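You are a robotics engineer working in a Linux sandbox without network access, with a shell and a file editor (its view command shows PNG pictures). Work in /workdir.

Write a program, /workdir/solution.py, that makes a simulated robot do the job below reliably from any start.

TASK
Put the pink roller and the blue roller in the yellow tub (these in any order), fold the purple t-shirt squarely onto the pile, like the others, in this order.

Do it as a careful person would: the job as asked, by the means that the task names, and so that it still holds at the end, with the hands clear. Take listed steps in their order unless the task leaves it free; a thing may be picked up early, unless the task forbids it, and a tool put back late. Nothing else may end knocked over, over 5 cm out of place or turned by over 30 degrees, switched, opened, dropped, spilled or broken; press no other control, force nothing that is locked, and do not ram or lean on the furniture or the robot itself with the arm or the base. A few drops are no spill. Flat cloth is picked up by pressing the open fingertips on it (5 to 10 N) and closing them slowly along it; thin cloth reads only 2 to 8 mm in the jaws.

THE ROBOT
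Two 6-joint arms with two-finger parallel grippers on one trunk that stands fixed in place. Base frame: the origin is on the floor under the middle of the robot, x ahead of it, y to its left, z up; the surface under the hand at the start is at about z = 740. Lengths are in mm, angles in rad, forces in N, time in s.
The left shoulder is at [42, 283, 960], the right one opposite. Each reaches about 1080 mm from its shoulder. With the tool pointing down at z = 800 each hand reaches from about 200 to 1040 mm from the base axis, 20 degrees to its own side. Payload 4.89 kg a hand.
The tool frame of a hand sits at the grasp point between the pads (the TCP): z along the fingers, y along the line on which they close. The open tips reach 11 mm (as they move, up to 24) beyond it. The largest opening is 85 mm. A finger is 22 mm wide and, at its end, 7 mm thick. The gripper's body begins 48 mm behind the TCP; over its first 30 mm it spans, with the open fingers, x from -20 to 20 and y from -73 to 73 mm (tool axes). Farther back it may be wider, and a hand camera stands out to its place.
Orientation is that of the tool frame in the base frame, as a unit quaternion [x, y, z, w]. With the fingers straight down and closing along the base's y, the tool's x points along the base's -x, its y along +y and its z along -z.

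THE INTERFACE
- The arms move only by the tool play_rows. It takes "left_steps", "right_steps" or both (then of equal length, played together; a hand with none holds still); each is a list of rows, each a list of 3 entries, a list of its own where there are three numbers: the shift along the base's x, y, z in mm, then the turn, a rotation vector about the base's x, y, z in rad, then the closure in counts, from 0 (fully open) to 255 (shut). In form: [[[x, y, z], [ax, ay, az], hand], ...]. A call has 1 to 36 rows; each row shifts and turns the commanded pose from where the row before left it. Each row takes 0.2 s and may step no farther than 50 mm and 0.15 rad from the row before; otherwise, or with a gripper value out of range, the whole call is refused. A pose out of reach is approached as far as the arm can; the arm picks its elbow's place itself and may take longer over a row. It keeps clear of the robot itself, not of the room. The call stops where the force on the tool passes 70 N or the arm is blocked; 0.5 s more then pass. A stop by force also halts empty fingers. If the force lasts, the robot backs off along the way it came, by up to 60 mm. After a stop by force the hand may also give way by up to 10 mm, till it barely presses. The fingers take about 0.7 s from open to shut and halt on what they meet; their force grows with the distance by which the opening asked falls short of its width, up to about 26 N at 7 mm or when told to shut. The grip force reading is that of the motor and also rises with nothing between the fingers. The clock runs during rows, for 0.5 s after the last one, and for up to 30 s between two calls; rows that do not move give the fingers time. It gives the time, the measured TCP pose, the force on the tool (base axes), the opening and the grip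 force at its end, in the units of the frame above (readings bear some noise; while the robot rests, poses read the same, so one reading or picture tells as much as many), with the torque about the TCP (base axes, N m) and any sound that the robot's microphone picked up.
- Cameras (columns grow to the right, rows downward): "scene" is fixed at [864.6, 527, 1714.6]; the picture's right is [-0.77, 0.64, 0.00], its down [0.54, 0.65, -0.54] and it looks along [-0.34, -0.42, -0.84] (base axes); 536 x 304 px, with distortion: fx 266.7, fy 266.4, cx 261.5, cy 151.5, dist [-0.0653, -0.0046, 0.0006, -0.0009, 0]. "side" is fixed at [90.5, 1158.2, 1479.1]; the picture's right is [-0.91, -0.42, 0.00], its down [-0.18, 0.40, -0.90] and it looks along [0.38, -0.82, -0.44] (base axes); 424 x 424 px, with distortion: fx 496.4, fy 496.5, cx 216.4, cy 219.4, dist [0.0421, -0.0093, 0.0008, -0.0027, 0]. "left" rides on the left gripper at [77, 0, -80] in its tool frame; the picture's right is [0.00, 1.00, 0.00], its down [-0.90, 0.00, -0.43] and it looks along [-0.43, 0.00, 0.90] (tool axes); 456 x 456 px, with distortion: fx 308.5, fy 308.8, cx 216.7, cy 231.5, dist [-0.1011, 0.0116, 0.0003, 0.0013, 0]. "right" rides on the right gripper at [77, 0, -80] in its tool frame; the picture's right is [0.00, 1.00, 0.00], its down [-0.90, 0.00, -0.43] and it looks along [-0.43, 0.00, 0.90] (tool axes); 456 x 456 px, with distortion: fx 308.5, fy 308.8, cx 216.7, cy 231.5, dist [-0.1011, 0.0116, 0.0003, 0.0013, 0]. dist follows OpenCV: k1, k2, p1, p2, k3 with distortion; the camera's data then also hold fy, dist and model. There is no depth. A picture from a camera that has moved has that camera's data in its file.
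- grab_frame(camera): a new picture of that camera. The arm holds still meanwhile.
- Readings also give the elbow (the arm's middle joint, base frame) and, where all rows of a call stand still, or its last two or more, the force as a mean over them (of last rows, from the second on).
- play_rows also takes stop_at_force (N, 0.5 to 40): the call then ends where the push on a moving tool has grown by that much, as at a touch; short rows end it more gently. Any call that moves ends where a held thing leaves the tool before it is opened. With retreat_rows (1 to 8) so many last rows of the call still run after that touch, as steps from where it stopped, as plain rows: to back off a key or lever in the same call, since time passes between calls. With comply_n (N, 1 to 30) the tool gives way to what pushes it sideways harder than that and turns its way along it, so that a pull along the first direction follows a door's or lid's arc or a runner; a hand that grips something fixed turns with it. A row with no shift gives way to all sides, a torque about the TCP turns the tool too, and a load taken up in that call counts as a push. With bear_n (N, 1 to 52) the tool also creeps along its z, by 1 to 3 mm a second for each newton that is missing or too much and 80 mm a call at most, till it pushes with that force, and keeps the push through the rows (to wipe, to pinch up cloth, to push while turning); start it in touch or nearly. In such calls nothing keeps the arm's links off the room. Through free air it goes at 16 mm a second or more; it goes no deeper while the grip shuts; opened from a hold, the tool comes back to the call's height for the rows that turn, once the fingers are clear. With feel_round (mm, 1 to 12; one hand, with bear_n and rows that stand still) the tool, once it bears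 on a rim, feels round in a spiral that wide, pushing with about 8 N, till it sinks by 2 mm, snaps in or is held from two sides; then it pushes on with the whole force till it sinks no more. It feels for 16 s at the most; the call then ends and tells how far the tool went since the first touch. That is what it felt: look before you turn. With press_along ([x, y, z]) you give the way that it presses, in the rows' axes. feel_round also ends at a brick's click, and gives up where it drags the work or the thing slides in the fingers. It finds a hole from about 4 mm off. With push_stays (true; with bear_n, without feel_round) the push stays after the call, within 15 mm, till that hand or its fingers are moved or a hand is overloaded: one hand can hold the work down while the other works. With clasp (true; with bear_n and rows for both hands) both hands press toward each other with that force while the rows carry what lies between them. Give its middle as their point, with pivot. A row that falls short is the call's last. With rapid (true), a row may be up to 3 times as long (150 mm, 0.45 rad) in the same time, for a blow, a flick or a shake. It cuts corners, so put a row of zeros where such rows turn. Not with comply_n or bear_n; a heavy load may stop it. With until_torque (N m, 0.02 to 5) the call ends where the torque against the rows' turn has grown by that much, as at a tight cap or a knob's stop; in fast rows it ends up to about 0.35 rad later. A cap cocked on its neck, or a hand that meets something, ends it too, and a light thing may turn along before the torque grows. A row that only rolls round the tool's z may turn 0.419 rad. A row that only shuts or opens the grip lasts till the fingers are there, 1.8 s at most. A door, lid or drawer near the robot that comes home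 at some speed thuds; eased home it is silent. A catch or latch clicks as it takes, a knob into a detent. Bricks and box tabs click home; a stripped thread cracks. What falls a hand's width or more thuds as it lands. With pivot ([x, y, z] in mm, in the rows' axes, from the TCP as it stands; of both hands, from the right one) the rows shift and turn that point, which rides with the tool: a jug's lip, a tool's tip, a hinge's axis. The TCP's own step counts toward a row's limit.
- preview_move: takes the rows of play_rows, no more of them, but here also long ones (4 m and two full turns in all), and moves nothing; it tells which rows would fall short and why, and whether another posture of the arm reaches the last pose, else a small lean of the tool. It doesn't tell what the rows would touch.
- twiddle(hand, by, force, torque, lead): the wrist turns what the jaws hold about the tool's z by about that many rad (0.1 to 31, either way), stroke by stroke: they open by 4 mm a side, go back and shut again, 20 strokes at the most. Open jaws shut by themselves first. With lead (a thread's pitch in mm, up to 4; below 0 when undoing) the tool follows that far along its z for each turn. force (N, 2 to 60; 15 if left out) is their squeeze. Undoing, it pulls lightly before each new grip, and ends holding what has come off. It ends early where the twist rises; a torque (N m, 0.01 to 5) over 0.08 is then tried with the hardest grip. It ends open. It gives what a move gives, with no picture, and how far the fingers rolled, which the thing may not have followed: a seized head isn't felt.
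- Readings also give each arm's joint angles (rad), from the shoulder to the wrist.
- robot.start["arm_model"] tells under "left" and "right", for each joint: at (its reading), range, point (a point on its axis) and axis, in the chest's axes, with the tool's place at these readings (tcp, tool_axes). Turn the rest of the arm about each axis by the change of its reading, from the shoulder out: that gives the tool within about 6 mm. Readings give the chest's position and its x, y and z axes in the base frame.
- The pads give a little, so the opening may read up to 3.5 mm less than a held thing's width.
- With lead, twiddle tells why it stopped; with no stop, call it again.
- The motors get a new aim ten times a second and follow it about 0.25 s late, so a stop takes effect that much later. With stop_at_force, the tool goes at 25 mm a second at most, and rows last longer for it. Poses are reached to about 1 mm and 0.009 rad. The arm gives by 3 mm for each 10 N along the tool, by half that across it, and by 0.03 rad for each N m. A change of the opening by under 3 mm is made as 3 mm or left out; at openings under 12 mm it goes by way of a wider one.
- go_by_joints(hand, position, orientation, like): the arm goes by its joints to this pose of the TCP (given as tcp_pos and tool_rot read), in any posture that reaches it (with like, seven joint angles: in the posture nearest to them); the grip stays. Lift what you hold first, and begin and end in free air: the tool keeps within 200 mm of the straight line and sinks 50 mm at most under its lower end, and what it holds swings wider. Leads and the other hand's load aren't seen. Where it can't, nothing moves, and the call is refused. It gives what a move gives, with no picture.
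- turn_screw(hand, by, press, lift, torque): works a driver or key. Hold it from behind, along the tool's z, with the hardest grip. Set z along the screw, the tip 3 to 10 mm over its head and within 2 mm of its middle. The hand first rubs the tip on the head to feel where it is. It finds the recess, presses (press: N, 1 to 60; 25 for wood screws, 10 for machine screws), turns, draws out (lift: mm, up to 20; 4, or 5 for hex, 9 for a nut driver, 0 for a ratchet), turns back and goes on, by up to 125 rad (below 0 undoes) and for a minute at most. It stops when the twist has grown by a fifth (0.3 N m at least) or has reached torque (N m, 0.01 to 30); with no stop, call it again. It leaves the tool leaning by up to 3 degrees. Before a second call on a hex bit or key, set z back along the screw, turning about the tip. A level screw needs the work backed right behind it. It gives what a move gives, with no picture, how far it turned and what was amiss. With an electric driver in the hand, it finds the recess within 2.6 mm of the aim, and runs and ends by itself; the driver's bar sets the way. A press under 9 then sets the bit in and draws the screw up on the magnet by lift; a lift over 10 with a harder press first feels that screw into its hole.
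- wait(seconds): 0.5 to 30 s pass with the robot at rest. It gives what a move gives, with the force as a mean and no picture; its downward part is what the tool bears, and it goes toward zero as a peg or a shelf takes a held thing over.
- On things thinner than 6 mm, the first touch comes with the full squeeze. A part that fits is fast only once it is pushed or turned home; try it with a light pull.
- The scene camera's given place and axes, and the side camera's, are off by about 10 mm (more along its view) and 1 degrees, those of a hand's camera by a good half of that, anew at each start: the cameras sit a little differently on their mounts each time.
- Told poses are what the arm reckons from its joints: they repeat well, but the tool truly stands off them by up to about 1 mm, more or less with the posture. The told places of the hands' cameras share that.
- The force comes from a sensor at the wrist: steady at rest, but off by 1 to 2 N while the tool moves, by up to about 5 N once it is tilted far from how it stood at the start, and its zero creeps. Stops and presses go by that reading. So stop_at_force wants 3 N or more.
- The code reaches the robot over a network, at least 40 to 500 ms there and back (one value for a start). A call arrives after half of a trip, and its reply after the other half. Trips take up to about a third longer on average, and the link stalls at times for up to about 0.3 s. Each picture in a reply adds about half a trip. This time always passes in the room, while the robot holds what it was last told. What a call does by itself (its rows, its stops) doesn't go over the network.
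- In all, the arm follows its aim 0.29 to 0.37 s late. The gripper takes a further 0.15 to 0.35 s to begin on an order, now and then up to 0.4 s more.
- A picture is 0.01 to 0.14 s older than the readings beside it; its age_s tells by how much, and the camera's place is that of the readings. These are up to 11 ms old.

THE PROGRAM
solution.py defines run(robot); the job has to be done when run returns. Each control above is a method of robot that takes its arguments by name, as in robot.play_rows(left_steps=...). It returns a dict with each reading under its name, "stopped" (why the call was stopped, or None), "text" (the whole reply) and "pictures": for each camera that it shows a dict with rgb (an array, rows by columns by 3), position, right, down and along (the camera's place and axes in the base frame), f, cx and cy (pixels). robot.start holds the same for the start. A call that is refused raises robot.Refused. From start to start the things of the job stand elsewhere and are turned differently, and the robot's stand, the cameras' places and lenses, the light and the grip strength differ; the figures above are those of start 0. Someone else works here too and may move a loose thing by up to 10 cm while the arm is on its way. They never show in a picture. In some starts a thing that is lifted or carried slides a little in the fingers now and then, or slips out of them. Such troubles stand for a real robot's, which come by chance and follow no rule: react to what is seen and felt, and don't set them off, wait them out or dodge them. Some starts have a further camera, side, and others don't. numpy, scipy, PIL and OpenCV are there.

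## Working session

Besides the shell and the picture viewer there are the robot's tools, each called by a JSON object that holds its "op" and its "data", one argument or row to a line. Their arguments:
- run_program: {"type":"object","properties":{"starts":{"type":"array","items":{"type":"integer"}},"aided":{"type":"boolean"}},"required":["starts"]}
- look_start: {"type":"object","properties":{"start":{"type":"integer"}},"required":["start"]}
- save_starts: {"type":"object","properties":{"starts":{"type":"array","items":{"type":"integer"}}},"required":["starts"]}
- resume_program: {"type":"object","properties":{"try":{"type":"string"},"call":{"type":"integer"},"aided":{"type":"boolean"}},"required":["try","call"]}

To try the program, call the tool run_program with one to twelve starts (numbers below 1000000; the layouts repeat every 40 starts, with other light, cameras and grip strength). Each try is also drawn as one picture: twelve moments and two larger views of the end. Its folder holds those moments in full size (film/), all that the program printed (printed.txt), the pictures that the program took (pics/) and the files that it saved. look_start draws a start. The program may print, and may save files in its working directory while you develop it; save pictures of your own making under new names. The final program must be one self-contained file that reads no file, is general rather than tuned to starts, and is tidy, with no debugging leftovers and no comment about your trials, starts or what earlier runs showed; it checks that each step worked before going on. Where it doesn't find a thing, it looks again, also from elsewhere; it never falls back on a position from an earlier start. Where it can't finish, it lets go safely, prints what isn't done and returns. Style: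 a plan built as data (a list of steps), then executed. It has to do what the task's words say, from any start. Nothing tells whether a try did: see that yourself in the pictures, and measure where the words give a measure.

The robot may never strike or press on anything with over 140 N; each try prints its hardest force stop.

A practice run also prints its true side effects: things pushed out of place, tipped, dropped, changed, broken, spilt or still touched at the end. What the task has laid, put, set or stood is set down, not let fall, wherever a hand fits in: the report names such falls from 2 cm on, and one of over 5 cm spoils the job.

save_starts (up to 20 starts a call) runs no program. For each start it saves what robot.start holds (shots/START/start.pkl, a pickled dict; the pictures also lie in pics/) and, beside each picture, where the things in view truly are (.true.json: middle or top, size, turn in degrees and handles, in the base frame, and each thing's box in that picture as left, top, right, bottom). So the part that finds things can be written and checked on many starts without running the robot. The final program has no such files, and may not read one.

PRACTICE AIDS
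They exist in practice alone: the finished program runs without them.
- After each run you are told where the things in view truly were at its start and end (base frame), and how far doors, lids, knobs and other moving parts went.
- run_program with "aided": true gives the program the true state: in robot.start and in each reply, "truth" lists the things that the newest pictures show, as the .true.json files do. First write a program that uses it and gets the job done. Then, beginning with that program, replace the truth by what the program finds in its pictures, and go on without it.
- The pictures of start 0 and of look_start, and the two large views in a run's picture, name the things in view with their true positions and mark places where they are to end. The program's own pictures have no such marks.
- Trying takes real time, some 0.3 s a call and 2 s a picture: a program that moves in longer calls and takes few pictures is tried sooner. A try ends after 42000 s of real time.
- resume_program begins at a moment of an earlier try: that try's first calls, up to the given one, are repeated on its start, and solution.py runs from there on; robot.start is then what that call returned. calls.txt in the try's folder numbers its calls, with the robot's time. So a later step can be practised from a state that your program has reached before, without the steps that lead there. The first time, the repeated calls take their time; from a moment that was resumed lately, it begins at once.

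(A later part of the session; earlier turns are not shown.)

View /workdir/v/a.png

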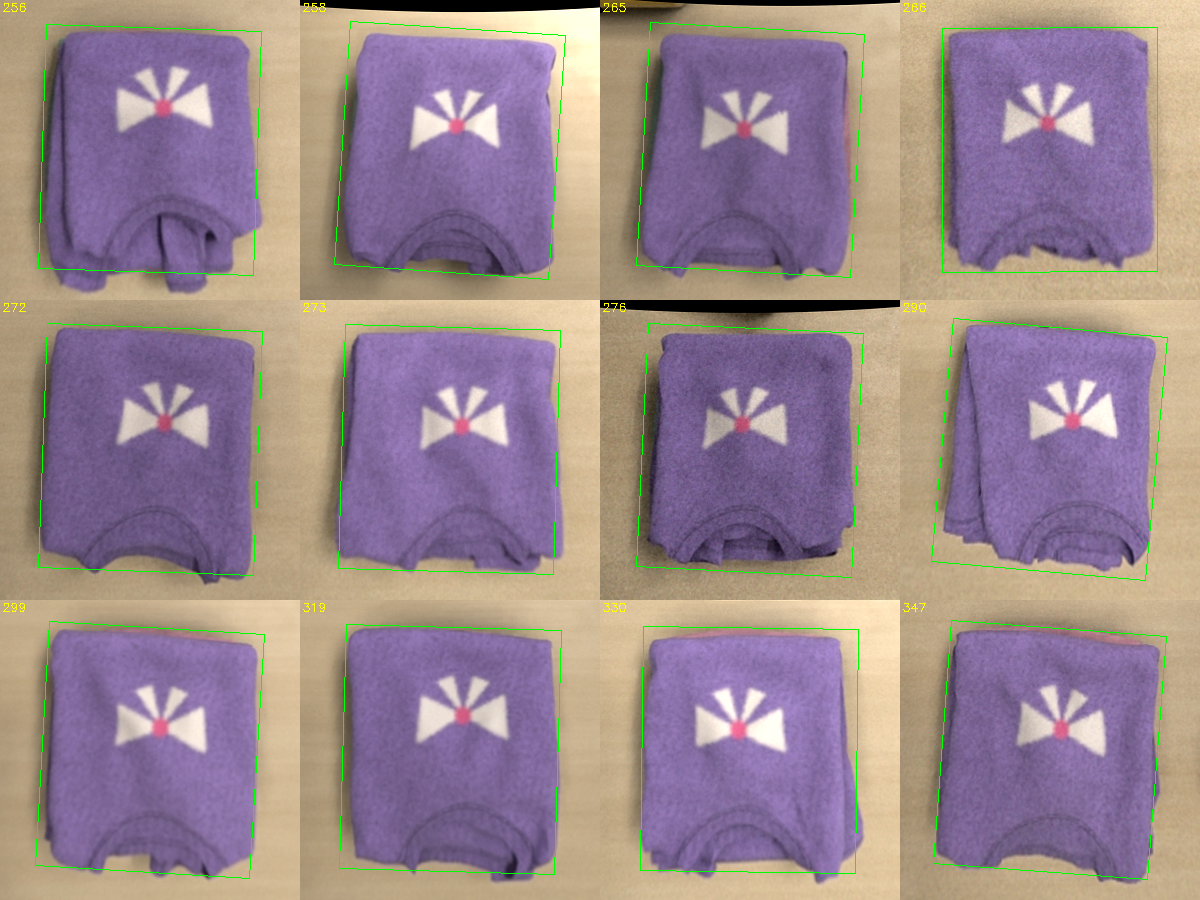

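```bash
cd /workdir && cat dev/fin.py | head -80; cat dev/t43.py; for d in runs/032_*; do echo $d; cat $d/printed.txt; done
```

```text
# fin.py look|end run-dirs: pictures of a run of the final build, without a log
exec(open('/workdir/dev/states.py').read())
sol.note=lambda *a:None
from multiprocessing import Pool
def read(d):
    calls=[l.split() for l in open(d+'/calls.txt')]; G=[(int(c[0]),float(c[1])) for c in calls if c[3]=='grab_frame']
    files=sorted((f for f in glob.glob(d+'/pics/*.png') if not os.path.basename(f).startswith('000')),key=lambda f:int(os.path.basename(f).split('_')[0]))
    hand=lambda f:f[:-4].split('_')[-1]; eyes=each(lambda h:Eye())
    P=each(lambda h:[Picture(load(f[:-4]),eyes[h]) for f in files[:12] if hand(f)==h])
    for h in HANDS: eyes[h].calibrate(P[h])
    edge=table_edge([P[h][-1] for h in HANDS]); out=[]; k=12
    while k<min(len(files),len(G)):
        four=k+3<len(G) and [hand(f) for f in files[k:k+4]]==['left','right']*2 and G[k+1][0]==G[k][0]+1 and G[k+3][0]==G[k][0]+4
        fs=files[k:k+(4 if four else 1)]; pos=np.mean([load(f[:-4])['position'] for f in fs],0)
        out.append(dict(files=fs,eyes=eyes,edge=edge,middle=pos[1],n=G[k][0],t=G[k][1],dir=d,truth=None,kind='look' if four else hand(fs[0]),pos=pos)); k+=len(fs)
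    return out
def looks(d):
    S=read(d); first=next(i for i,s in enumerate(S) if s['kind']=='left'); m=next((s['middle'] for s in S if s['kind']=='look'),0)
    lo,hi=float(os.environ.get('T0',0)),float(os.environ.get('T1',1e9))
    return [show(dict(s,middle=m),3.5) for s in S[first:] if lo<=s['t']<=hi and s['pos'][2]>1000]
def end(d):
    S=read(d); last=max([i for i,s in enumerate(S) if s['kind']=='look'],default=None)
    if last is None: return None
    before=[s for s in S[:last] if s['kind']=='right' and s['pos'][2]>1000][-1]; after=[s for s in S[last+1:] if s['kind']=='right']
    p=pictures(before)[0]; p,b=find_blob([p],[PINK,GREEN],30,25000,90000)
    if p is None or not after: return None
    pile=squared(fit_box(p,b,PILE_LEVELS)[0]); pc=pile.centre+[2,2]
    on=[s for s in after if np.linalg.norm(s['pos']-before['pos'])<6] or after[:1]; ims=[]
    for s in (on[-1],):
        pic=pictures(s); c=Cloth(pic,pc-250,pc+250,53); lo=np.round(pc-150); im=render(pic,lo,lo+300,1.,53); box=squared(bounding_box(c.points))
        cv2.polylines(im,[(corners(Box(pc,pile.yaw,np.array([122,107.5])))-lo)[:,::-1].astype('i4')],True,(0,255,0),1)
        q=turned(c.points-pc,-pile.yaw); m=turned(c.grid[c.motif]-box.centre,-box.yaw)
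        print(d[5:],'size %.0fx%.0f'%tuple(2*box.half),'fill %.2f'%(c.area/4/box.half.prod()),'turn %.0f deg'%np.degrees(box.yaw-pile.yaw),'beyond pile edges',np.round([-q[:,0].min()-122,q[:,0].max()-122,-q[:,1].min()-107.5,q[:,1].max()-107.5]),'motif y',np.median(m[:,1]).round() if len(m) else None)
        cv2.putText(im,d.split('start')[-1],(2,11),0,.4,(0,255,255),1)
    return im
if sys.argv[1]=='look': tile(sum(Pool(2).map(looks,sys.argv[2:]),[])[:48],8)
else: tile([i for i in Pool(2).map(end,sys.argv[2:]) if i is not None],4)
# how far things stick out of the package on the pile
src=open('/workdir/dev/fin.py').read(); exec(src[:src.index('if sys.argv[1]')])
def one(d):
    S=read(d); last=max([i for i,s in enumerate(S) if s['kind']=='look'],default=None)
    if last is None: return ''
    before=[s for s in S[:last] if s['kind']=='right' and s['pos'][2]>1000][-1]; after=[s for s in S[last+1:] if s['kind']=='right']
    p=pictures(before)[0]; p,b=find_blob([p],[PINK,GREEN],30,25000,90000)
    if p is None or not after: return ''
    pile=squared(fit_box(p,b,PILE_LEVELS)[0]); pc=pile.centre+[2,2]
    on=[s for s in after if np.linalg.norm(s['pos']-before['pos'])<6] or after[:1]
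    c=Cloth(pictures(on[-1]),pc-250,pc+250,53); box=squared(bounding_box(c.points)); q=turned(c.points-box.centre,-box.yaw); o=d[5:8]+'/'+d[-3:]
    for name,ax,sg in(('near',0,-1),('far',0,1),('right',1,-1),('left',1,1)):
        e=np.array([(sg*q[abs(q[:,1-ax]-u)<2,ax]).max() for u in np.arange(-box.half[1-ax]+25,box.half[1-ax]-24,3)])
        o+=f" {name} {box.half[ax]-np.percentile(e,50):3.0f} {box.half[ax]-np.percentile(e,70):3.0f} |"
    return o+f' sticks {[m for m in range(4,26) if sticks_out(c,box,m)][-1:]}'
for o in Pool(2).map(one,sys.argv[1:]): print(o)
runs/032_start256
runs/032_start258
lay the t-shirt on the pile: the shirt is not folded squarely
runs/032_start265
runs/032_start266
runs/032_start272
take the t-shirt out: the left hand has no cloth
lay the t-shirt on the pile: a corner of the shirt sticks out
runs/032_start273
runs/032_start276
runs/032_start290
runs/032_start299
runs/032_start319
runs/032_start330
runs/032_start347
lay the t-shirt on the pile: a corner of the shirt sticks out
take the t-shirt out: the left hand has no cloth
take the t-shirt out: the left hand has no cloth
```

```bash
cd /workdir && cat src/p4.py
```

```text
# ---------------------------------------------------------------- folding

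HALF_WIDTH = 92         # of the strip that is left when both sides are folded in
GRIP = 79               # from its middle to where each hand takes it
FOLDED_SIZE = np.array([234, 199])
PILED_SIZE = np.array([242, 213])       # it loosens a little while it is carried


def release_pose(hand, xy, height, yaw, way, tilt):
    """The pose at the end of a fold: the fingers point back along it, as far as reach allows."""
    for share in (1, 0.5, 0):
        p = leaned(hand, pose(xy, height, yaw, -share * tilt * way), most=0.9)
        if in_reach(hand, p):
            break
    return p


def arc(starts, ends, rise, rows):
    """Legs that carry the hands over in half an ellipse."""
    legs = []
    for done in np.arange(1, rows + 1) / rows:
        along = np.repeat([(1 - np.cos(np.pi * done)) / 2, done], 3)
        legs.append(each(lambda h: leaned(h, shifted(starts[h] + (ends[h] - starts[h]) * along,
                                                     dz=rise * np.sin(np.pi * done))), ends))
    return legs


def stroke_off(rig, hands, way, tilt, sweep):
    """Let go at the end of a fold and stroke the pinched end flat."""
    def on(distance, height):
        return each(lambda h: leaned(h, shifted(rig.aim[h], *(distance * way), height)), hands)

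    lift = 12.5 * np.sin(tilt)
    check_hold(rig, hands)
    rig.go({**on(0, lift), "jaws": each(lambda h: 25, hands)}, on(sweep, lift + 5), on(sweep + 10, 70))


def fold_in(job, side, source, target, height, rise, tilt):
    """Pinch the shirt at a point of its side and carry that over the fold line; both are given outward and down.

    The hand on that side does it, unless only the other one reaches far enough.
    """
    rig = job.rig
    start, end = place(job.frame, np.array([source, target]) * [side, 1])
    way = unit(end - start)
    own = "left" if side > 0 else "right"
    for hand in (own, OTHER[own], own):
        camera_over = -2.4 * SIDE[hand] if np.linalg.norm(end - shoulder(hand)) > 985 else None
        spot = pinch_pose(job, hand, start, way, camera_over)
        last = None if spot is None else release_pose(hand, end, height, spot[3], way, tilt)
        if last is not None and in_reach(hand, leaned(hand, shifted(last, *(30 * way), 10)), 810):
            break
    pinch(job, {hand: spot})
    note("fold", hand, source, target, last)
    rig.go(*arc(rig.aim, {hand: last}, rise, 8 if rise > 50 else 6))
    stroke_off(rig, [hand], way, tilt, 30)


def check_lie(job, cloth):
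    """The middle of the shirt has to lie as it did when it was spread out."""
    down = on_shirt(job.frame, cloth.points)[:, 1]
    share = (cloth.inside(place(job.frame, patch(HALF_WIDTH - 25, 45, job.length - 25, 5))) > 0).mean()
    note("check", share, down.min(), down.max() - job.length)
    if share < 0.96 or down.min() < -30 or down.max() > job.length + 35:
        raise Spoilt("the shirt has been pulled askew")


def side_line(frame, cloth, side):
    """The slope and offset of the straight line along one side of the shirt."""
    uv = on_shirt(frame, cloth.points) * [side, 1]
    levels = np.arange(60, SHIRT_LENGTH - 30, 20)
    return side * np.polyfit(levels, [uv[abs(uv[:, 1] - v) < 10, 0].max(initial=0) for v in levels], 1)


def frame_along(frame, slope, offset):
    return Frame(place(frame, (offset, 0)), turned(frame.down, np.arctan(slope)))


def fold_side(job, side):
    """Fold one side over the back, by the sleeve and then by the hem's corner.

    The second side is folded parallel to the first, at the width of a folded shirt from it.
    """
    for _ in range(5):
        cloth = look_at_shirt(job)
        check_lie(job, cloth)
        slope, offset = side_line(job.frame, cloth, -side)
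        if abs(offset + slope * SHIRT_LENGTH / 2) < HALF_WIDTH + 30:
            job.frame = frame_along(job.frame, slope, offset + side * HALF_WIDTH)
        uv = on_shirt(job.frame, cloth.points[cloth.depth[cloth.mask] > CELL]) * [side, 1] + [CELL, 0]
        upper = uv[uv[:, 1] < 215]
        sleeve, corner = upper[:, 0].max(), uv[np.argmax(uv.sum(1))]
        note("side", side, sleeve, corner, (slope, offset), [round(uv[abs(uv[:, 1] - v) < 15, 0].max()) for v in range(50, 451, 50) if (abs(uv[:, 1] - v) < 15).any()])
        if sleeve > HALF_WIDTH + 50:
            level = min(upper[upper[:, 0] > sleeve - 24, 1].mean(), 150)
            target = (max(2 * HALF_WIDTH - sleeve + 36, -45), min(level, 132))
            fold_in(job, side, (sleeve - 24, level), target, 18, 75, 0.6)
        elif corner[0] > HALF_WIDTH + 17:
            # The corner goes back down to the hem, so that the side's edge is drawn taut and follows.
            fold_in(job, side, corner - [11, 20], (2 * HALF_WIDTH - SHIRT_WIDTH / 2 + 23, job.length - 22), 11, 32, 0.45)
        else:
            return
    raise Spoilt("the side does not stay folded")


def hem_ahead(job, frame, expected):
    """How far down the frame the hem lies, as the hands see it while they hold the collar end."""
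    seen = []
    for hand in HANDS:
        picture = job.rig.look(hand)
        for blob in picture.blobs(PURPLE, least=3000)[:1]:
            uv = on_shirt(frame, picture.places(picture.outline(blob), 6))
            seen += [v for u, v in uv if abs(u) < HALF_WIDTH - 20 and abs(v - expected) < 45]
    note("hem", expected, len(seen), np.median(seen) if seen else None)
    return float(np.median(seen)) if len(seen) > 40 else expected


def fold_in_half(job):
    """Turn the collar end over onto the hem, having drawn the shirt nearer if it lies far off."""
    rig = job.rig
    cloth = look_at_shirt(job)
    check_lie(job, cloth)
    strip = bounding_box(cloth.points)
    note("strip", strip)
    if strip.half[1] > HALF_WIDTH + 18 or strip.half[0] < SHIRT_LENGTH / 2 - 20:
        raise Spoilt("the shirt is not folded to a strip")
    uv, ends = on_shirt(job.frame, cloth.points), (50, job.length - 50)
    frame = frame_along(job.frame, *np.polyfit(ends, [uv[abs(uv[:, 1] - v) < 20, 0].mean() for v in ends], 1))
    down = frame.down
    uv = on_shirt(frame, cloth.points)
    hem = float(np.percentile(uv[abs(uv[:, 0]) < HALF_WIDTH - 20, 1], 99.5))

    def both(v, height, lean=0.0):
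        return each(lambda h: release_pose(h, place(frame, (GRIP * SIDE[h], v)), height, rig.aim[h][3], down, lean))

    pinch_pair(job, each(lambda h: place(frame, (GRIP * SIDE[h], 40))), each(lambda h: down), 50)
    draw = place(frame, (0, hem))[0] - max(job.edge + 238, 740)
    if draw > 60:
        hem -= draw
        rig.go({**both(20, 45), "step": 30}, {**both(hem - 383, 130), "step": 30},
               {**both(hem - 270, 135), "step": 35}, both(hem - 150, 112, 0.1))
    else:
        rig.go(*arc(rig.aim, both(hem - 34, 20, 0.2), 110, 12)[:7], both(hem - 150, 112, 0.1))
    check_hold(rig, HANDS)
    hem = hem_ahead(job, frame, hem)
    rig.go(*[both(hem - back, height, 0.2) for back, height in ((105, 92), (72, 68), (47, 44), (34, 20))])
    stroke_off(rig, HANDS, down, 0.2, 45)
    folded_box(look_at_shirt(job, height=12), FOLDED_SIZE)


def folded_box(cloth, size, play=21):
    """The box of the folded shirt, if it is square and of this size."""
    box = squared(bounding_box(cloth.points))
    fill = cloth.area / (4 * box.half.prod())
    note("package", box, fill)
    if abs(2 * box.half - size).max() > play or fill < 0.85:
        raise Spoilt("the shirt is not folded squarely")
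    return box


def sticks_out(cloth, box, most=15):
    """Whether no more than a corner or flap of the shirt is met this far inside one of its box's edges."""
    inner = corners(box._replace(half=box.half - most))
    return any((cloth.inside(np.linspace(a, b, 60)) > 0).mean() < 0.35 for a, b in zip(inner, np.roll(inner, 1, 0)))


# ---------------------------------------------------------------- the pile

SIDE_SLANT = 0.065      # a folded shirt's sides are not quite parallel


def laying_poses(pile):
    """The hands' poses above the pile, where the shirt's end touches it, and where it lies."""
    def both(ahead, height):
        return each(lambda h: leaned(h, pose(pile.centre + turned((ahead, GRIP * SIDE[h]), pile.yaw), PILE_HEIGHT + height,
                                             pile.yaw - QUARTER * SIDE[h], 0.6 * heading(pile.yaw)), most=0.6))

    half = PILED_SIZE[0] / 2
    return both(half - 7, 2 * half + 13), both(half - 7, 2 * half - 27), both(12, half - 5), both(29 - half, 16)


def push_pose(hand, xy, height, yaw, lean):
    """A pose for pushing the pile's side at xy with both open fingertips side by side."""
    xy = (np.clip(885, xy[0] - 20, xy[0] + 4), xy[1])
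    outward, most = (np.array([1.0, 0]), 0.15) if hand == "right" else (np.array([0, -1.0]), 0.5)
    return with_tips(leaned(hand, pose(xy, height, yaw, (0, lean)), outward, most), 85)


def fetch_pile(job):
    """Slide the pile toward the middle until both hands can lay the shirt on it."""
    rig = job.rig

    def reached(slide):
        pile = job.pile._replace(centre=job.pile.centre + [0, slide])
        return pile.centre[1] > shoulder("right")[1] + 10 and all(
            in_reach(hand, p[hand], 806) and off_wall(p["right"], job.wall)
            for p in laying_poses(pile) for hand in HANDS)

    def behind(slide, height):
        for tilt in np.arange(0, 0.66, 0.05):
            xy = job.pile.centre + [0, slide - job.pile.half[1] - 15 - 36 * tilt]
            p = push_pose("right", xy, height, QUARTER - SIDE_SLANT, -tilt)
            if off_wall(p, job.wall):
                break
        return {"right": p}

    for _ in range(3):
        job.find_pile()
        job.pile_home = job.pile_home or job.pile
        slide = next((s for s in range(0, 700, 10) if reached(s)), None)
        note("slide", slide)
        if slide == 0:
            return
        if slide is None:
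            raise Setback("the pile cannot be reached with both hands")
        slide += 15
        rig.go(behind(70, 160), behind(-10, 50))
        rig.go(behind(-10, 3), stop_at_force=10)
        rig.go(*[{**behind(s, 3), "step": 27} for s in np.linspace(0, slide, 2 + slide // 50)], behind(slide - 15, 60))
        job.pile = job.pile._replace(centre=job.pile.centre + [0, slide])
    raise Setback("the pile does not come within reach")


def return_pile(job, loaded=True):
    """Slide the pile back to where it stood; the left hand begins if the right cannot get behind it."""
    rig, home = job.rig, job.pile_home

    def behind(hand, centre, height):
        xy = centre + [0, home.half[1] + 12]
        poses = [push_pose(hand, xy, height, QUARTER * SIDE[hand] + SIDE_SLANT, lean) for lean in (-0.2, -0.1)]
        return poses[0] if in_reach(hand, poses[0]) or hand == "left" else poses[1]

    for _ in range(5):
        job.find_pile(loaded)
        centre = job.pile.centre
        if centre[1] - home.centre[1] < 20:
            break
        start = centre + [0, 28]
        hand = "right" if in_reach("right", behind("right", start, 50), 804) else "left"
        goal = home.centre if hand == "right" else centre - [0, 88]
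        rig.go({hand: leaned(hand, behind(hand, start, 130)), OTHER[hand]: job.rest(OTHER[hand]), "jaws": {hand: 85}},
               {hand: behind(hand, start, 50)})
        rig.go({hand: behind(hand, start, 3)}, stop_at_force=10)
        rig.attempt(*[{hand: behind(hand, spot, 3), "step": 25} for spot in np.linspace(centre, goal, 5)])
        rig.go(*[{hand: leaned(hand, shifted(rig.aim[hand], dy=back, dz=up))} for back, up in ((15, 0), (25, 90))])
        job.pile = job.pile._replace(centre=goal)
    if np.linalg.norm(job.pile.centre - home.centre) > 40:
        raise Setback("the pile is not back in its place")


def on_pile(job):
    """The map of the folded shirt if it lies on the pile, else None."""
    picture = job.look_down("right", job.pile.centre + [0, 20])
    points = picture.places(picture.mask(PURPLE), PILE_HEIGHT + 12)
    if (outside(job.pile, points) < 0).sum() < 3000:
        return None
    if picture.blobs(PINK, GREEN, least=6000):
        raise Spoilt("the shirt does not cover the pile")
    return cloth_in(job, [picture], PILE_HEIGHT + 12)


def lay_on_pile(job):
    """Lift the folded shirt by its fold and lay it on the pile, again if it is off the pile's edges."""
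    rig = job.rig
    pile = job.pile._replace(centre=job.pile.centre + [3, 2])
    correction = np.zeros(2)
    cloth = on_pile(job) or look_at_shirt(job, height=12)
    for _ in range(3):
        box = folded_box(cloth, (FOLDED_SIZE + PILED_SIZE) / 2, 30)
        frame = Frame(box.centre, heading(box.yaw))
        uv = on_shirt(frame, cloth.points)
        points = each(lambda h: place(frame, (GRIP * SIDE[h], uv[abs(uv[:, 0] - GRIP * SIDE[h]) < 10, 1].min() + 15)))
        pinch_pair(job, points, each(lambda h: frame.down), 50)
        above, touch, midway, down = laying_poses(pile._replace(centre=pile.centre + correction))
        lifts = [each(lambda h: leaned(h, rig.aim[h] + [ahead, 0, up, 0, lean, 0]))
                 for ahead, up, lean in ((20, 55, 0), (80, 170, 0.15), (110, above[HANDS[0]][2] - rig.aim["left"][2], 0.3))]
        rig.go(*lifts, {**above, "step": 30}, {**above, "rows": 2})
        check_hold(rig, HANDS)
        rig.go({**touch, "step": 20}, {**midway, "step": 28}, {**down, "step": 28})
        check_hold(rig, HANDS)
        rig.go({**each(lambda h: shifted(down[h], dz=8)), "jaws": each(lambda h: 30)},
               each(lambda h: shifted(down[h], dx=-40, dz=18)), each(lambda h: leaned(h, shifted(down[h], dx=-50, dz=100))))
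        cloth = on_pile(job)
        if cloth is None:
            raise Spoilt("the shirt is not on the pile")
        box = folded_box(cloth, PILED_SIZE)
        if sticks_out(cloth, box):
            raise Spoilt("a corner of the shirt sticks out")
        off = np.abs(turned(corners(box) - corners(pile._replace(half=box.half)), -pile.yaw)).max()
        note("on pile", box.centre - pile.centre, box.yaw - pile.yaw, off)
        if off < 18:
            return
        correction -= np.clip(0.6 * (box.centre - pile.centre), -12, 12)
    if off > 22:
        raise Setback("the shirt does not lie squarely on the pile")


def check_all(job):
    """See that the rollers are still in the tub, and take the hands clear."""
    for colour in (PINK, BLUE):
        put_roller(job, colour)
    job.rig.go(each(job.rest))


# ---------------------------------------------------------------- the plan

Step = namedtuple("Step", "name action arguments if_spoilt")
TAKE_OUT, SPREAD_OUT = "take the t-shirt out", "spread the t-shirt out"
PLAN = [
    Step("look the table over", survey, (), None),
    Step("put the pink roller in the tub", put_roller, (PINK,), None),
    Step("put the blue roller in the tub", put_roller, (BLUE,), None),
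    Step(TAKE_OUT, take_out, (), None),
    Step(SPREAD_OUT, spread_out, (), TAKE_OUT),
    Step("fold its right side in", fold_side, (-1,), SPREAD_OUT),
    Step("fold its left side in", fold_side, (1,), SPREAD_OUT),
    Step("fold it in half", fold_in_half, (), SPREAD_OUT),
    Step("slide the pile within reach of both hands", fetch_pile, (), None),
    Step("lay the t-shirt on the pile", lay_on_pile, (), TAKE_OUT),
    Step("slide the pile back", return_pile, (), None),
    Step("check the rollers and take the hands clear", check_all, (), None),
]
TRIES_A_STEP = 4        # before the plan is taken up again at an earlier step
LAST_TRIES = 6          # for a step that names none
TIME_LIMIT = 1500       # s of the robot's time, after which nothing is tried again


def execute(job, plan):
    """Work through the plan; gives the steps that are left undone."""
    at = 0
    while at < len(plan):
        step = plan[at]
        note("STEP", step.name)
        try:
            step.action(job, *step.arguments)
            at, job.setbacks = at + 1, 0
        except (Setback, job.rig.robot.Refused, ValueError) as trouble:     # ValueError: nothing to measure in a picture
            print(f"{step.name}: {trouble}")
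            note("SETBACK", step.name, trouble)
            let_go(job)
            job.setbacks += 1
            if step.if_spoilt and (isinstance(trouble, Spoilt) or job.setbacks == TRIES_A_STEP):
                at, job.setbacks = [s.name for s in plan].index(step.if_spoilt), 0
            if job.setbacks == LAST_TRIES or job.rig.reading["t"] > TIME_LIMIT:
                break
    return plan[at:]


def run(robot):
    job = Job(robot)
    undone = execute(job, PLAN)
    if undone:
        print("Not done: " + "; ".join(step.name for step in undone))
```

```bash
cd /workdir && cat src/p3.py
```

```text
# ---------------------------------------------------------------- handling cloth

PINCH_FORCE = 6.5
CELL = 2.0


class Cloth:
    """A map of the table from above that tells where the shirt lies and where it does not."""

    def __init__(self, pictures, low, high, height=4):
        self.low = np.asarray(low, float)
        grid = np.stack(np.meshgrid(*[np.arange(a, b, CELL) for a, b in zip(low, high)], indexing="ij"), -1)
        self.grid = grid
        votes = np.zeros(grid.shape[:2] + (3,), np.float32)
        for picture in pictures:
            purple = picture.mask(PURPLE)
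            cloth = ndimage.binary_fill_holes(purple)
            motif = cloth & picture.mask(PALE, PINK, WOOD)
            bare = ndimage.binary_dilation(picture.mask(WOOD, YELLOW, PINK, GREEN), iterations=2) & ~cloth
            bare |= ndimage.binary_opening(picture.mask(PALE), iterations=5) & ~cloth
            at = picture.pixels(grid, height).astype(np.float32)
            seen = cv2.remap(np.dstack([cloth, bare, motif]).astype(np.float32), at[..., 0], at[..., 1], cv2.INTER_LINEAR)
            away = ((grid - picture.mounted()[0][:2]) ** 2).sum(-1, keepdims=True)
            votes += seen / (1 + away / 250 ** 2) ** 2
        total = votes[..., 0] + votes[..., 1]
        self.known = total > 0.02
        labels, _ = ndimage.label(ndimage.binary_opening(self.known & (votes[..., 0] > votes[..., 1])))
        self.mask = labels == 1 + np.argmax(np.bincount(labels.ravel(), minlength=2)[1:])
        self.motif = self.mask & (votes[..., 2] > 0.4 * total)
        self.points = grid[self.mask]
        self.area = len(self.points) * CELL ** 2
        self.depth = CELL * (ndimage.distance_transform_edt(self.mask) - ndimage.distance_transform_edt(~self.mask))

    def inside(self, xy):
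        """How far points lie inside the shirt's outline."""
        at = (np.asarray(xy, float).reshape(-1, 2) - self.low) / CELL
        return ndimage.map_coordinates(self.depth, at.T, order=1, mode="nearest").reshape(np.shape(xy)[:-1])

    def rim(self):
        """The points of the outline, in their order."""
        cells = max(cv2.findContours(self.mask.astype(np.uint8), cv2.RETR_EXTERNAL, cv2.CHAIN_APPROX_NONE)[0], key=len)
        return self.grid[cells[:, 0, 1], cells[:, 0, 0]]

    def bulk(self, points, radius=55):
        """The share of cloth in the disc round each point; it is small at a pointed corner."""
        counts = spatial.cKDTree(self.points).query_ball_point(points, radius, return_length=True)
        return counts * CELL ** 2 / (np.pi * radius ** 2)

    def inward(self, xy, radius=55):
        """The way from a point on the outline into the cloth."""
        return unit(self.points[np.linalg.norm(self.points - xy, axis=1) < radius].mean(0) - xy)


def cloth_in(job, pictures, height=4):
    cloth = Cloth(pictures, (job.edge - 60, job.middle - 640), (job.edge + 700, job.middle + 560), height)
    if cloth.area < 4000:
        raise Spoilt("the shirt is not to be seen on the table")
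    return cloth


def look_at_shirt(job, distances=(130, 390), height=4):
    """Map the shirt with both cameras."""
    rig, pictures = job.rig, []
    legs = [each(lambda hand: raised(hand, rig.aim[hand], 110))]
    for ahead in distances:
        views = each(lambda hand: view_of(hand, (job.edge + ahead, job.middle + 140 * SIDE[hand]), 460))
        rig.go(*legs, {**views, "jaws": each(lambda hand: 85)})
        pictures += [rig.look(hand) for hand in HANDS]
        legs = []
    note("LOOKED", len(pictures), job.edge, job.middle)
    return cloth_in(job, pictures, height)


def fingers_clear(job, p):
    """Whether the open fingers stay off the basket and the tub, unless they reach into one."""
    knuckles = p[:2] + np.outer([-62, 62], heading(p[3] + QUARTER))
    return all(outside(box, p[:2]) < 15 or outside(box, knuckles).min() > 14 for box in (job.basket, job.tub))


def pinch_pose(job, hand, xy, closing, near=None):
    """A pose on the table that closes along this direction, or as nearly as reach and room allow.

    It leans only across the line of closing, so that both fingertips touch.
    """
    near = -0.5 * SIDE[hand] if near is None else near
    for centre in (near, -2.4 * SIDE[hand]):
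        for turn in sorted(np.arange(-1.5, 1.6, 0.15), key=abs):
            yaw = nearest_turn(angle_of(closing) - QUARTER + turn, centre)
            camera_under = heading(yaw) @ (xy - shoulder(hand)) > 0
            p = leaned(hand, pose(xy, 0, yaw), heading(yaw) * (1 if camera_under else -1), 0.5 if camera_under else 0.85)
            if in_reach(hand, p) and roll_of(hand, p) < 2.85 and fingers_clear(job, p):
                return p
    return None


def pinch(job, spots, opening=40, other_rests=True):
    """Press the open fingertips on the cloth and close them along it."""
    rig = job.rig
    if any(spot is None for spot in spots.values()):
        raise Spoilt("the cloth is out of reach")
    floor = max(PILE_HEIGHT if outside(job.pile, spot[:2]) < 5 else 0 for spot in spots.values())

    def tips_at(height):
        return each(lambda h: with_tips(shifted(spots[h], dz=floor + height), opening), spots)

    aside = each(job.rest, [h for h in HANDS if h not in spots and other_rests])
    rig.go({**aside, **each(lambda h: raised(h, spots[h], floor + 110), spots), "jaws": each(lambda h: opening, spots)},
           tips_at(24))
    zero = each(lambda h: rig.force(h)[2], spots)
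    rig.attempt(tips_at(3), stop_at_force=12)
    for _ in range(7):
        push = each(lambda h: rig.force(h)[2] - zero[h], spots)
        deeper = each(lambda h: shifted(rig.aim[h], dz=-np.clip(0.3 * (PINCH_FORCE - push[h]), -4, 3)
                                        - (1.0 if push[h] < 1.5 else 0.0)), spots)
        if all(2 < force < 14 for force in push.values()):
            break
        rig.go(deeper)
    else:
        raise Setback("the fingers do not bear on the cloth")
    rise = 0.6 * tip_shortfall(opening)
    rig.go(deeper, {**each(lambda h: shifted(deeper[h], dz=rise), spots), "jaws": each(lambda h: 0, spots)})
    check_hold(rig, spots)


def pinch_pair(job, points, closings, opening=40):
    """Pinch with both hands, their cameras turned away from each other."""
    rig = job.rig
    between = unit(points["left"] - points["right"])
    turn = angle_of(turned(between, -QUARTER))
    spots = each(lambda h: pinch_pose(job, h, points[h], closings[h], turn - QUARTER * SIDE[h]))
    if between[1] < 0.7 and all(spot is not None for spot in spots.values()):
        # One hand is to stand behind the other, so each comes in from its own side.
        sides = each(lambda h: spots[h][1] + 150 * SIDE[h])
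        rig.go(*[each(lambda h: raised(h, shifted(at[h], dy=sides[h] - at[h][1]), 130)) for at in (rig.aim, spots)])
    pinch(job, spots, opening)


def check_hold(rig, hands):
    for hand in hands:
        if not rig.holds(hand):
            raise Setback(f"the {hand} hand has no cloth")


def let_go(job):
    """Set down whatever the hands hold, cloth well inside the table's edge; open them and take them up."""
    rig = job.rig
    holders = [hand for hand in HANDS if rig.holds(hand)]
    carriers = [hand for hand in holders if rig.opening(hand) < 25]

    def over(ahead, height):
        return each(lambda h: leaned(h, pose((job.edge + ahead, job.middle + 110 * SIDE[h] * (len(carriers) - 1)),
                                             height, rig.aim[h][3])), carriers)

    if any(rig.aim[hand][2] > TABLE_Z + 130 or rig.aim[hand][0] < job.edge + 5 for hand in carriers):
        rig.attempt({**each(lambda h: raised(h, rig.aim[h], 380), carriers),
                     **each(job.rest, [h for h in HANDS if h not in holders])})
        rig.attempt(over(280, 380), over(220, 110))
    for hand in holders:
        if rig.aim[hand][2] > TABLE_Z + 25:
            low = 25 if hand in carriers else 4
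            rig.attempt({hand: np.r_[rig.aim[hand][:2], TABLE_Z + low, rig.aim[hand][3:]]}, stop_at_force=5)
    rig.attempt({"jaws": each(lambda hand: max(rig.jaws[hand], 45))})
    rig.attempt(each(lambda hand: raised(hand, rig.aim[hand], 130)))


# ---------------------------------------------------------------- spreading the shirt out

Frame = namedtuple("Frame", "origin down")      # the collar's middle and the way to the hem
# Half of the shirt's top edge as (across, down) from the collar's middle, and its play.
NECK = np.array([(0, 15), (20, 13), (38, 8), (50, 3), (57, 1), (63, 7), (70, 14), (85, 19), (105, 26), (125, 32),
                 (170, 46)], float)
NECK_PLAY = np.array([6, 6, 5, 4, 3, 3, 3, 5, 8, 12], float)
CHEST = np.array([(0, 50), (60, 55), (100, 70), (0, 95), (60, 105)], float)
SHIRT_LENGTH, SHIRT_WIDTH, SHIRT_DIAGONAL = 475, 340, 570


def mirrored(points):
    return np.vstack([points, points * [-1, 1]])


def place(frame, uv):
    """The place on the table of a point given across and down the shirt."""
    uv = np.asarray(uv, float)
    return frame.origin + uv[..., :1] * turned(frame.down, QUARTER) + uv[..., 1:] * frame.down


def on_shirt(frame, points):
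    return turned(points - frame.origin, -angle_of(frame.down))[..., ::-1]


def patch(half, top, bottom, step):
    """The middles of the squares that tile this part of a frame."""
    across, down = np.meshgrid(np.arange(step / 2 - half, half, step), np.arange(top + step / 2, bottom, step))
    return np.c_[across.ravel(), down.ravel()]


def fit_shirt(cloth):
    """The frame in which the cloth looks most like the open shirt, and the share of its body that is amiss."""
    step = 10
    uv = patch(300, -55, SHIRT_LENGTH, step)
    body = (abs(uv[:, 0]) < SHIRT_WIDTH / 2) & (uv[:, 1] > np.interp(abs(uv[:, 0]), *NECK.T))
    sleeves = (abs(uv[:, 0]) > 120) & (uv[:, 1] < 240)

    def frame_of(x):
        return Frame(x[:2] - SHIRT_LENGTH / 2 * heading(x[2] / 200), heading(x[2] / 200))

    def flaw(x):
        cover = np.clip(0.5 + cloth.inside(place(frame_of(x), uv)) / step, 0, 1)
        return ((1 - cover[body]).sum() + cloth.area / step ** 2 - cover[body | sleeves].sum()) / body.sum()

    guesses = sorted((np.r_[cloth.points.mean(0), 200 * a] for a in np.arange(-np.pi, np.pi, 0.26)), key=flaw)
    fits = [optimize.minimize(flaw, x, method="Nelder-Mead",
                              options={"initial_simplex": x + 25 * np.eye(4, 3), "xatol": 0.5}) for x in guesses[:4]]
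    best = min(fits, key=lambda fit: fit.fun)
    note("fit", frame_of(best.x), best.fun, "area", cloth.area, "motif", cloth.motif.sum() * CELL ** 2)
    return frame_of(best.x), best.fun


def find_collar(job, cloth):
    """The frame of the stretch of outline that looks most like the collar, or None."""
    rim = cloth.rim()
    first = np.repeat(rim, 40, axis=0)
    second = rim[(np.arange(len(rim))[:, None] + np.arange(36, 76)).ravel() % len(rim)]
    chord = np.linalg.norm(second - first, axis=1)
    fits = (chord > 98) & (chord < 130) & (first[:, 0] + second[:, 0] > 2 * (job.edge - 8))
    if cloth.area < 75000 or not fits.any():
        return None
    origin, chord = (first + second)[fits] / 2, chord[fits]
    down = turned((second - first)[fits] / chord[:, None], QUARTER)
    frames = Frame(origin[:, None], down[:, None])
    neck = mirrored(NECK[:-1])
    wider = (chord[:, None, None] / 2 - 57) * np.clip(neck[:, :1] / 57, -1, 1) * [1, 0]
    miss = cloth.inside(place(frames, neck + wider)) / np.tile(NECK_PLAY, 2)
    bare = np.maximum(0, 10 - cloth.inside(place(frames, mirrored(CHEST)))) / 10
    cost = np.minimum(miss ** 2, 9).mean(1) + np.minimum(bare, 2).mean(1)
    best = np.argmin(cost)
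    note("collar", origin[best], down[best], cost[best], "area", cloth.area)
    return Frame(origin[best], down[best]) if cost[best] < 1.9 else None


def shoulder_points(job, cloth, collar, widest):
    """Points just inside both shoulders, as far apart as they lie in the open, or None.

    They are given for the hands that would lay the shirt on its front if it lay so now,
    and lie deeper in the cloth where a fingertip would else come down beyond the table's edge.
    """
    uv = on_shirt(collar, cloth.points)
    for across in range(widest, 80, -15):
        tops = each(lambda h: uv[(abs(uv[:, 0] - SIDE[h] * across) < 3) & (uv[:, 1] < 120), 1])
        if all(len(top) and abs(top.min() - across / 3.8) < 20 for top in tops.values()):
            points = each(lambda h: place(collar, (SIDE[h] * across, tops[h].min() + 10)))
            short = max(job.edge + 32, 240) - min(point[0] for point in points.values())
            points = each(lambda h: points[h] + np.clip(short, 0, 30) * max(0.0, collar.down[0]) * collar.down)
            if all(cloth.inside(point + 20 * collar.down) > 12 and point[0] > max(job.edge + 18, 235)
                   for point in points.values()):
                return points
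    return None


def lies_free(job, points):
    return (outside(job.tub, points) > 25) & (outside(job.basket, points) > 20) & (points[:, 0] > job.edge - 10)


def free_edge(job, cloth):
    """The two corners between which the outline looks most like the hem, or None."""
    rim = cloth.rim()[::2]
    bulk = cloth.bulk(rim)
    tips = np.flatnonzero((bulk == ndimage.minimum_filter1d(bulk, 15, mode="wrap")) & (bulk < 0.4) & lies_free(job, rim))
    edges = []
    for ends in map(list, itertools.combinations(tips, 2)):
        length = np.linalg.norm(np.subtract(*rim[ends]))
        if 220 < length < 410 and rim[ends, 0].max() > job.edge + 150:
            bent = abs(cloth.inside(np.linspace(*rim[ends], 20))).mean()
            edges.append((bent / 5 + 12 * bulk[ends].sum() + abs(length - SHIRT_WIDTH) / 80, ends))
    note("edge ends", min(edges)[0] if edges else None, rim[min(edges)[1]] if edges else None)
    return rim[min(edges)[1]] if edges and min(edges)[0] < 11 else None


def free_corner(job, cloth, farthest):
    """A point to take the shirt by: its most pointed corner, or the one farthest from the robot."""
    hull = cv2.convexHull(cloth.points.astype(np.float32))[:, 0].astype(float)
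    hull = hull[lies_free(job, hull)]
    if not len(hull):
        raise Spoilt("no corner of the shirt lies free")
    return hull[np.argmin(cloth.bulk(hull) - (hull[:, 0] / 450 if farthest else 0))]


def within(job, cloth, corner, inset=20):
    """The point at which to pinch a corner."""
    point = corner + inset * cloth.inward(corner)
    return np.array([max(point[0], job.edge + 24), point[1]])


def pinch_corner(job, hand, cloth, corner, other_rests=True):
    note("corner", hand, corner)
    spot = pinch_pose(job, hand, within(job, cloth, corner), cloth.inward(corner), -0.2 * SIDE[hand])
    pinch(job, {hand: spot}, other_rests=other_rests)


def trail(job, hand, length, height):
    """Let the shirt hang from one hand and draw it out, so that its lowest corner lies alone."""
    rig = job.rig
    tail = np.array([job.edge + 220 + 60 * SIDE[hand], job.middle - 180 * SIDE[hand]])
    tail += max(0.0, np.linalg.norm(tail - shoulder(hand)) - 965) * unit(shoulder(hand) - tail)
    end = tail + unit([-0.3 * SIDE[hand], SIDE[hand]]) * (length + 40 - height)
    now, yaw = rig.aim[hand], -0.3 * SIDE[hand]
    rig.go({hand: leaned(hand, shifted(now, dz=0.45 * length)), OTHER[hand]: job.rest(OTHER[hand])},
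           {hand: leaned(hand, pose((now[:2] + tail) / 2, length + 30, yaw))},
           {hand: leaned(hand, pose(tail, length + 15, yaw)), "step": 36},
           {hand: leaned(hand, pose(end, height, yaw)), "step": 40})
    check_hold(rig, [hand])
    return tail, end


def catch_tail(job, hand, tail, head, other_rests):
    """Pinch the corner of the drawn-out shirt that lies farthest from its head."""
    cloth = cloth_in(job, [job.look_down(hand, tail + 20 * unit(tail - head))])
    points = cloth.points[(cloth.points - head) @ unit(tail - head) > (0 if other_rests else 190)]
    if not len(points):
        raise Setback("the shirt has no tail")
    pinch_corner(job, hand, cloth, points[np.argmax(np.linalg.norm(points - head, axis=1))], other_rests)


def near_end(job, span, ahead):
    """Where, this far from the table's edge, hands that hold the shirt taut come down clear of the tub."""
    return np.array([job.edge + ahead, max(job.middle, corners(job.tub)[:, 1].max() + 50 + span / 2)])


def swing(starts, ends, twist):
    """Legs that take both hands from starts to ends while the line between them turns by twist."""
    middles = [(poses["left"][:2] + poses["right"][:2]) / 2 for poses in (starts, ends)]
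    halves = [starts["left"][:2] - middles[0], turned(ends["left"][:2] - middles[1], -twist)]
    legs = []
    for done in np.linspace(0, 1, 2 + int(abs(twist) / 0.8))[1:]:
        middle, half = np.dot([1 - done, done], middles), turned(np.dot([1 - done, done], halves), done * twist)
        blend = each(lambda h: (1 - done) * starts[h] + done * ends[h])
        legs.append(each(lambda h: leaned(h, np.r_[middle + SIDE[h] * half, blend[h][2:]])))
    return legs


def lay(job, span, end, drop=440, turn=0.0, room=500):
    """Hang the shirt taut between both hands and lay it out, ending with the hands' middle at end.

    Its hem then points away from the robot, turned by turn. Gives the points at which the hands let go.
    """
    rig = job.rig
    between = rig.aim["left"][:3] - rig.aim["right"][:3]
    twist = turn - angle_of(turned(between[:2], -QUARTER))
    yaw = each(lambda h: rig.aim[h][3] + twist - 0.4 * turn)
    back, across = heading(turn), heading(turn + QUARTER)

    def both(distance, width, height, lean=0.0):
        for short in range(0, 300, 10):
            middle = end + (min(distance, room) - short) * back
            poses = each(lambda h: leaned(h, pose(middle + SIDE[h] * across * width / 2, height, yaw[h],
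                                                  (lean * back[0], 0))))
            if all(in_reach(h, poses[h]) for h in HANDS):
                break
        return poses

    width = min(np.linalg.norm(between), span) - 15
    lifted = each(lambda h: leaned(h, shifted(rig.aim[h], dz=60)))
    rig.go(lifted, *swing(lifted, both(200 if turn else 280, width, drop + 40, 0.2), twist))
    check_hold(rig, HANDS)
    taut = rig.attempt(each(lambda h: shifted(rig.aim[h], *(SIDE[h] * across * (span + 15 - width) / 2))), stop_at_force=3)
    check_hold(rig, HANDS)
    width = (rig.aim["left"] - rig.aim["right"])[:2] @ across - (5 if taut else 0)
    note("width", width, bool(taut))
    rig.go(*[{**both((drop + 10) * f, width, 11 + (drop - 3) * f, 0.3 * f), "step": 40} for f in (1, 0.66, 0.33, 0)])
    check_hold(rig, HANDS)
    points = each(lambda h: rig.aim[h][:2])
    rig.go({"jaws": each(lambda h: 40)}, each(lambda h: leaned(h, shifted(rig.aim[h], *(-20 * back), 60))))
    return points


def swapped(points):
    return each(lambda h: points[OTHER[h]])


def change_hands(job, span):
    """Lay the two held points down one behind the other, and take each with the other hand."""
    end = np.array([max(job.edge + 35 + span / 2, 500), min(job.middle + 90, 80)])
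    points = swapped(lay(job, span, end, turn=-QUARTER, room=290))
    pinch_pair(job, each(lambda h: points[h] + [0, 12]), each(lambda h: heading(-QUARTER)))


def lay_by_shoulders(job, cloth, points, down, known):
    """Lay the shirt out by these points. If the arms would have to cross, they take them the other way
    round and then change over, provided it is known which side is up. Tells whether they changed over."""
    between = points["left"] - points["right"]
    span = np.linalg.norm(between) + 25
    crossed = between[1] < 0
    note("by shoulders", points, crossed, known)
    pinch_pair(job, swapped(points) if crossed else points, each(lambda h: down))
    if crossed and known:
        change_hands(job, span)
    inset = cloth.inside([points[hand] for hand in HANDS]).mean()
    lay(job, span, near_end(job, span, inset + np.interp(job.edge, [400, 550], [66, 35])))
    return crossed and known


def lay_by_edge(job, cloth, ends):
    ends = dict(zip(HANDS, sorted(ends, key=lambda end: -end[1])))
    pinch_pair(job, each(lambda h: within(job, cloth, ends[h], 16)), each(lambda h: cloth.inward(ends[h])))
    lay(job, 410, near_end(job, 410, np.clip(490 - job.edge, 15, 45)), 470)


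def open_from_corner(job, hand):
    """With one corner in this hand, take the opposite one too and lay the shirt out between them."""
    catch_tail(job, OTHER[hand], *trail(job, hand, SHIRT_DIAGONAL, 160), other_rests=False)
    lay(job, SHIRT_DIAGONAL + 10, near_end(job, SHIRT_DIAGONAL + 10, 50))


def choose_middle(job):
    """The shirt is worked on between the tub and the basket, as near the robot's middle as may be."""
    low = corners(job.tub)[:, 1].max() + 300
    high = corners(job.basket)[:, 1].min() - np.interp(job.edge, [400, 550], [240, 215])
    job.middle = float(np.clip(0, low, high)) if low < high else (low + high) / 2
    note("middle", job.middle, low, high)


def grab_heap(job, hand, near):
    """Take a handful of the crumpled shirt."""
    rig = job.rig
    heap = job.find_heap(near, hand)
    spot = pinch_pose(job, hand, heap, np.array([0, 1.0]))
    if spot is not None and outside(job.basket, heap) < -60:
        rig.go({hand: raised(hand, spot, 130), OTHER[hand]: job.rest(OTHER[hand])}, {hand: shifted(spot, dz=BASKET_RIM)})
        rig.go({hand: shifted(spot, dz=22)}, stop_at_force=20)
        rig.go({"jaws": {hand: 0}})
        if rig.holds(hand):
            return
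    pinch(job, {hand: spot}, 60)


def clear_pile(job):
    """Drop the shirt aside and slide the pile home, to make room for folding anew."""
    rig = job.rig
    grab_heap(job, "right", job.pile.centre + [-60, 60])
    aside = np.array([max(job.edge + 120, 420), job.middle + 130])
    rig.go({"right": leaned("right", shifted(rig.aim["right"], dz=330))}, {"right": leaned("right", pose(aside, 330))},
           {"right": leaned("right", pose(aside, 70))})
    let_go(job)
    return_pile(job, loaded=False)


def take_out(job):
    """Bring the crumpled shirt to the free part of the table and open it out a first time."""
    if job.pile_home and np.linalg.norm(job.pile.centre - job.pile_home.centre) > 45:
        clear_pile(job)
    grab_heap(job, "left", job.basket.centre if job.frame is None else (job.edge + 220, job.middle + 60))
    choose_middle(job)
    tail, head = trail(job, "left", 370, 70)
    job.rig.go({"jaws": {"left": 60}})
    catch_tail(job, "left", tail, head, other_rests=True)
    open_from_corner(job, "left")


def in_place(job, frame):
    """Whether the shirt lies where both arms can fold it."""
    return (frame.down[0] > 0.985 and abs(place(frame, (0, SHIRT_LENGTH / 2))[1] - job.middle) < 35
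            and job.edge - 28 < frame.origin[0] < min(job.edge + 60, 560))


def sleeve_flaw(frame, cloth):
    """What is added to the shirt's flaw if a sleeve lies folded under it."""
    uv = on_shirt(frame, cloth.points)
    reach = min((side * uv[uv[:, 1] < 215, 0]).max(initial=0) for side in (1, -1))
    return np.interp(reach, [190, 200], [0.04, 0])


def spread_out(job):
    """Go on until the shirt lies flat on its front, with its collar toward the robot."""
    shoulder_lays = edge_lays = fresh_starts = 0
    for rounds in range(18):
        cloth = look_at_shirt(job)
        if outside(job.basket, cloth.points.mean(0)) < 0:
            raise Spoilt("the shirt lies in the basket")
        frame, flaw = fit_shirt(cloth)
        face_up = cloth.motif.sum() * CELL ** 2 > 500
        if flaw + sleeve_flaw(frame, cloth) < 0.033 + 0.003 * rounds and not face_up and in_place(job, frame):
            job.frame = frame
            job.length = float(np.percentile(on_shirt(frame, cloth.points)[:, 1], 99.3)) + 3
            return
        lies_open = flaw < 0.125
        neck_shows = cloth.inside(place(frame, [(-57, 12), (57, 12)])).min() > -6
        collar = frame if flaw < 0.06 else find_collar(job, cloth) or (frame if lies_open and neck_shows else None)
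        points = collar and shoulder_points(job, cloth, collar, 110 if shoulder_lays % 2 and flaw > 0.06 else 140)
        ends = free_edge(job, cloth) if edge_lays < 2 and job.setbacks < 3 else None
        if points and shoulder_lays < 5 and job.setbacks < 2:
            points = swapped(points) if face_up else points
            changed = lay_by_shoulders(job, cloth, points, collar.down, lies_open or face_up)
            shoulder_lays = 1 if changed else shoulder_lays + 1
        elif ends is not None:
            lay_by_edge(job, cloth, ends)
            shoulder_lays, edge_lays = 0, edge_lays + 1
        else:
            corner = free_corner(job, cloth, (cloth.area > 78000) != (fresh_starts % 3 == 2))
            hand = "left" if corner[1] > (cloth.points[:, 1].min() + cloth.points[:, 1].max()) / 2 else "right"
            pinch_corner(job, hand, cloth, corner)
            open_from_corner(job, hand)
            shoulder_lays, edge_lays, fresh_starts = 0, 0, fresh_starts + 1
        job.setbacks = 0
    raise Setback("the shirt does not come to lie flat")
```

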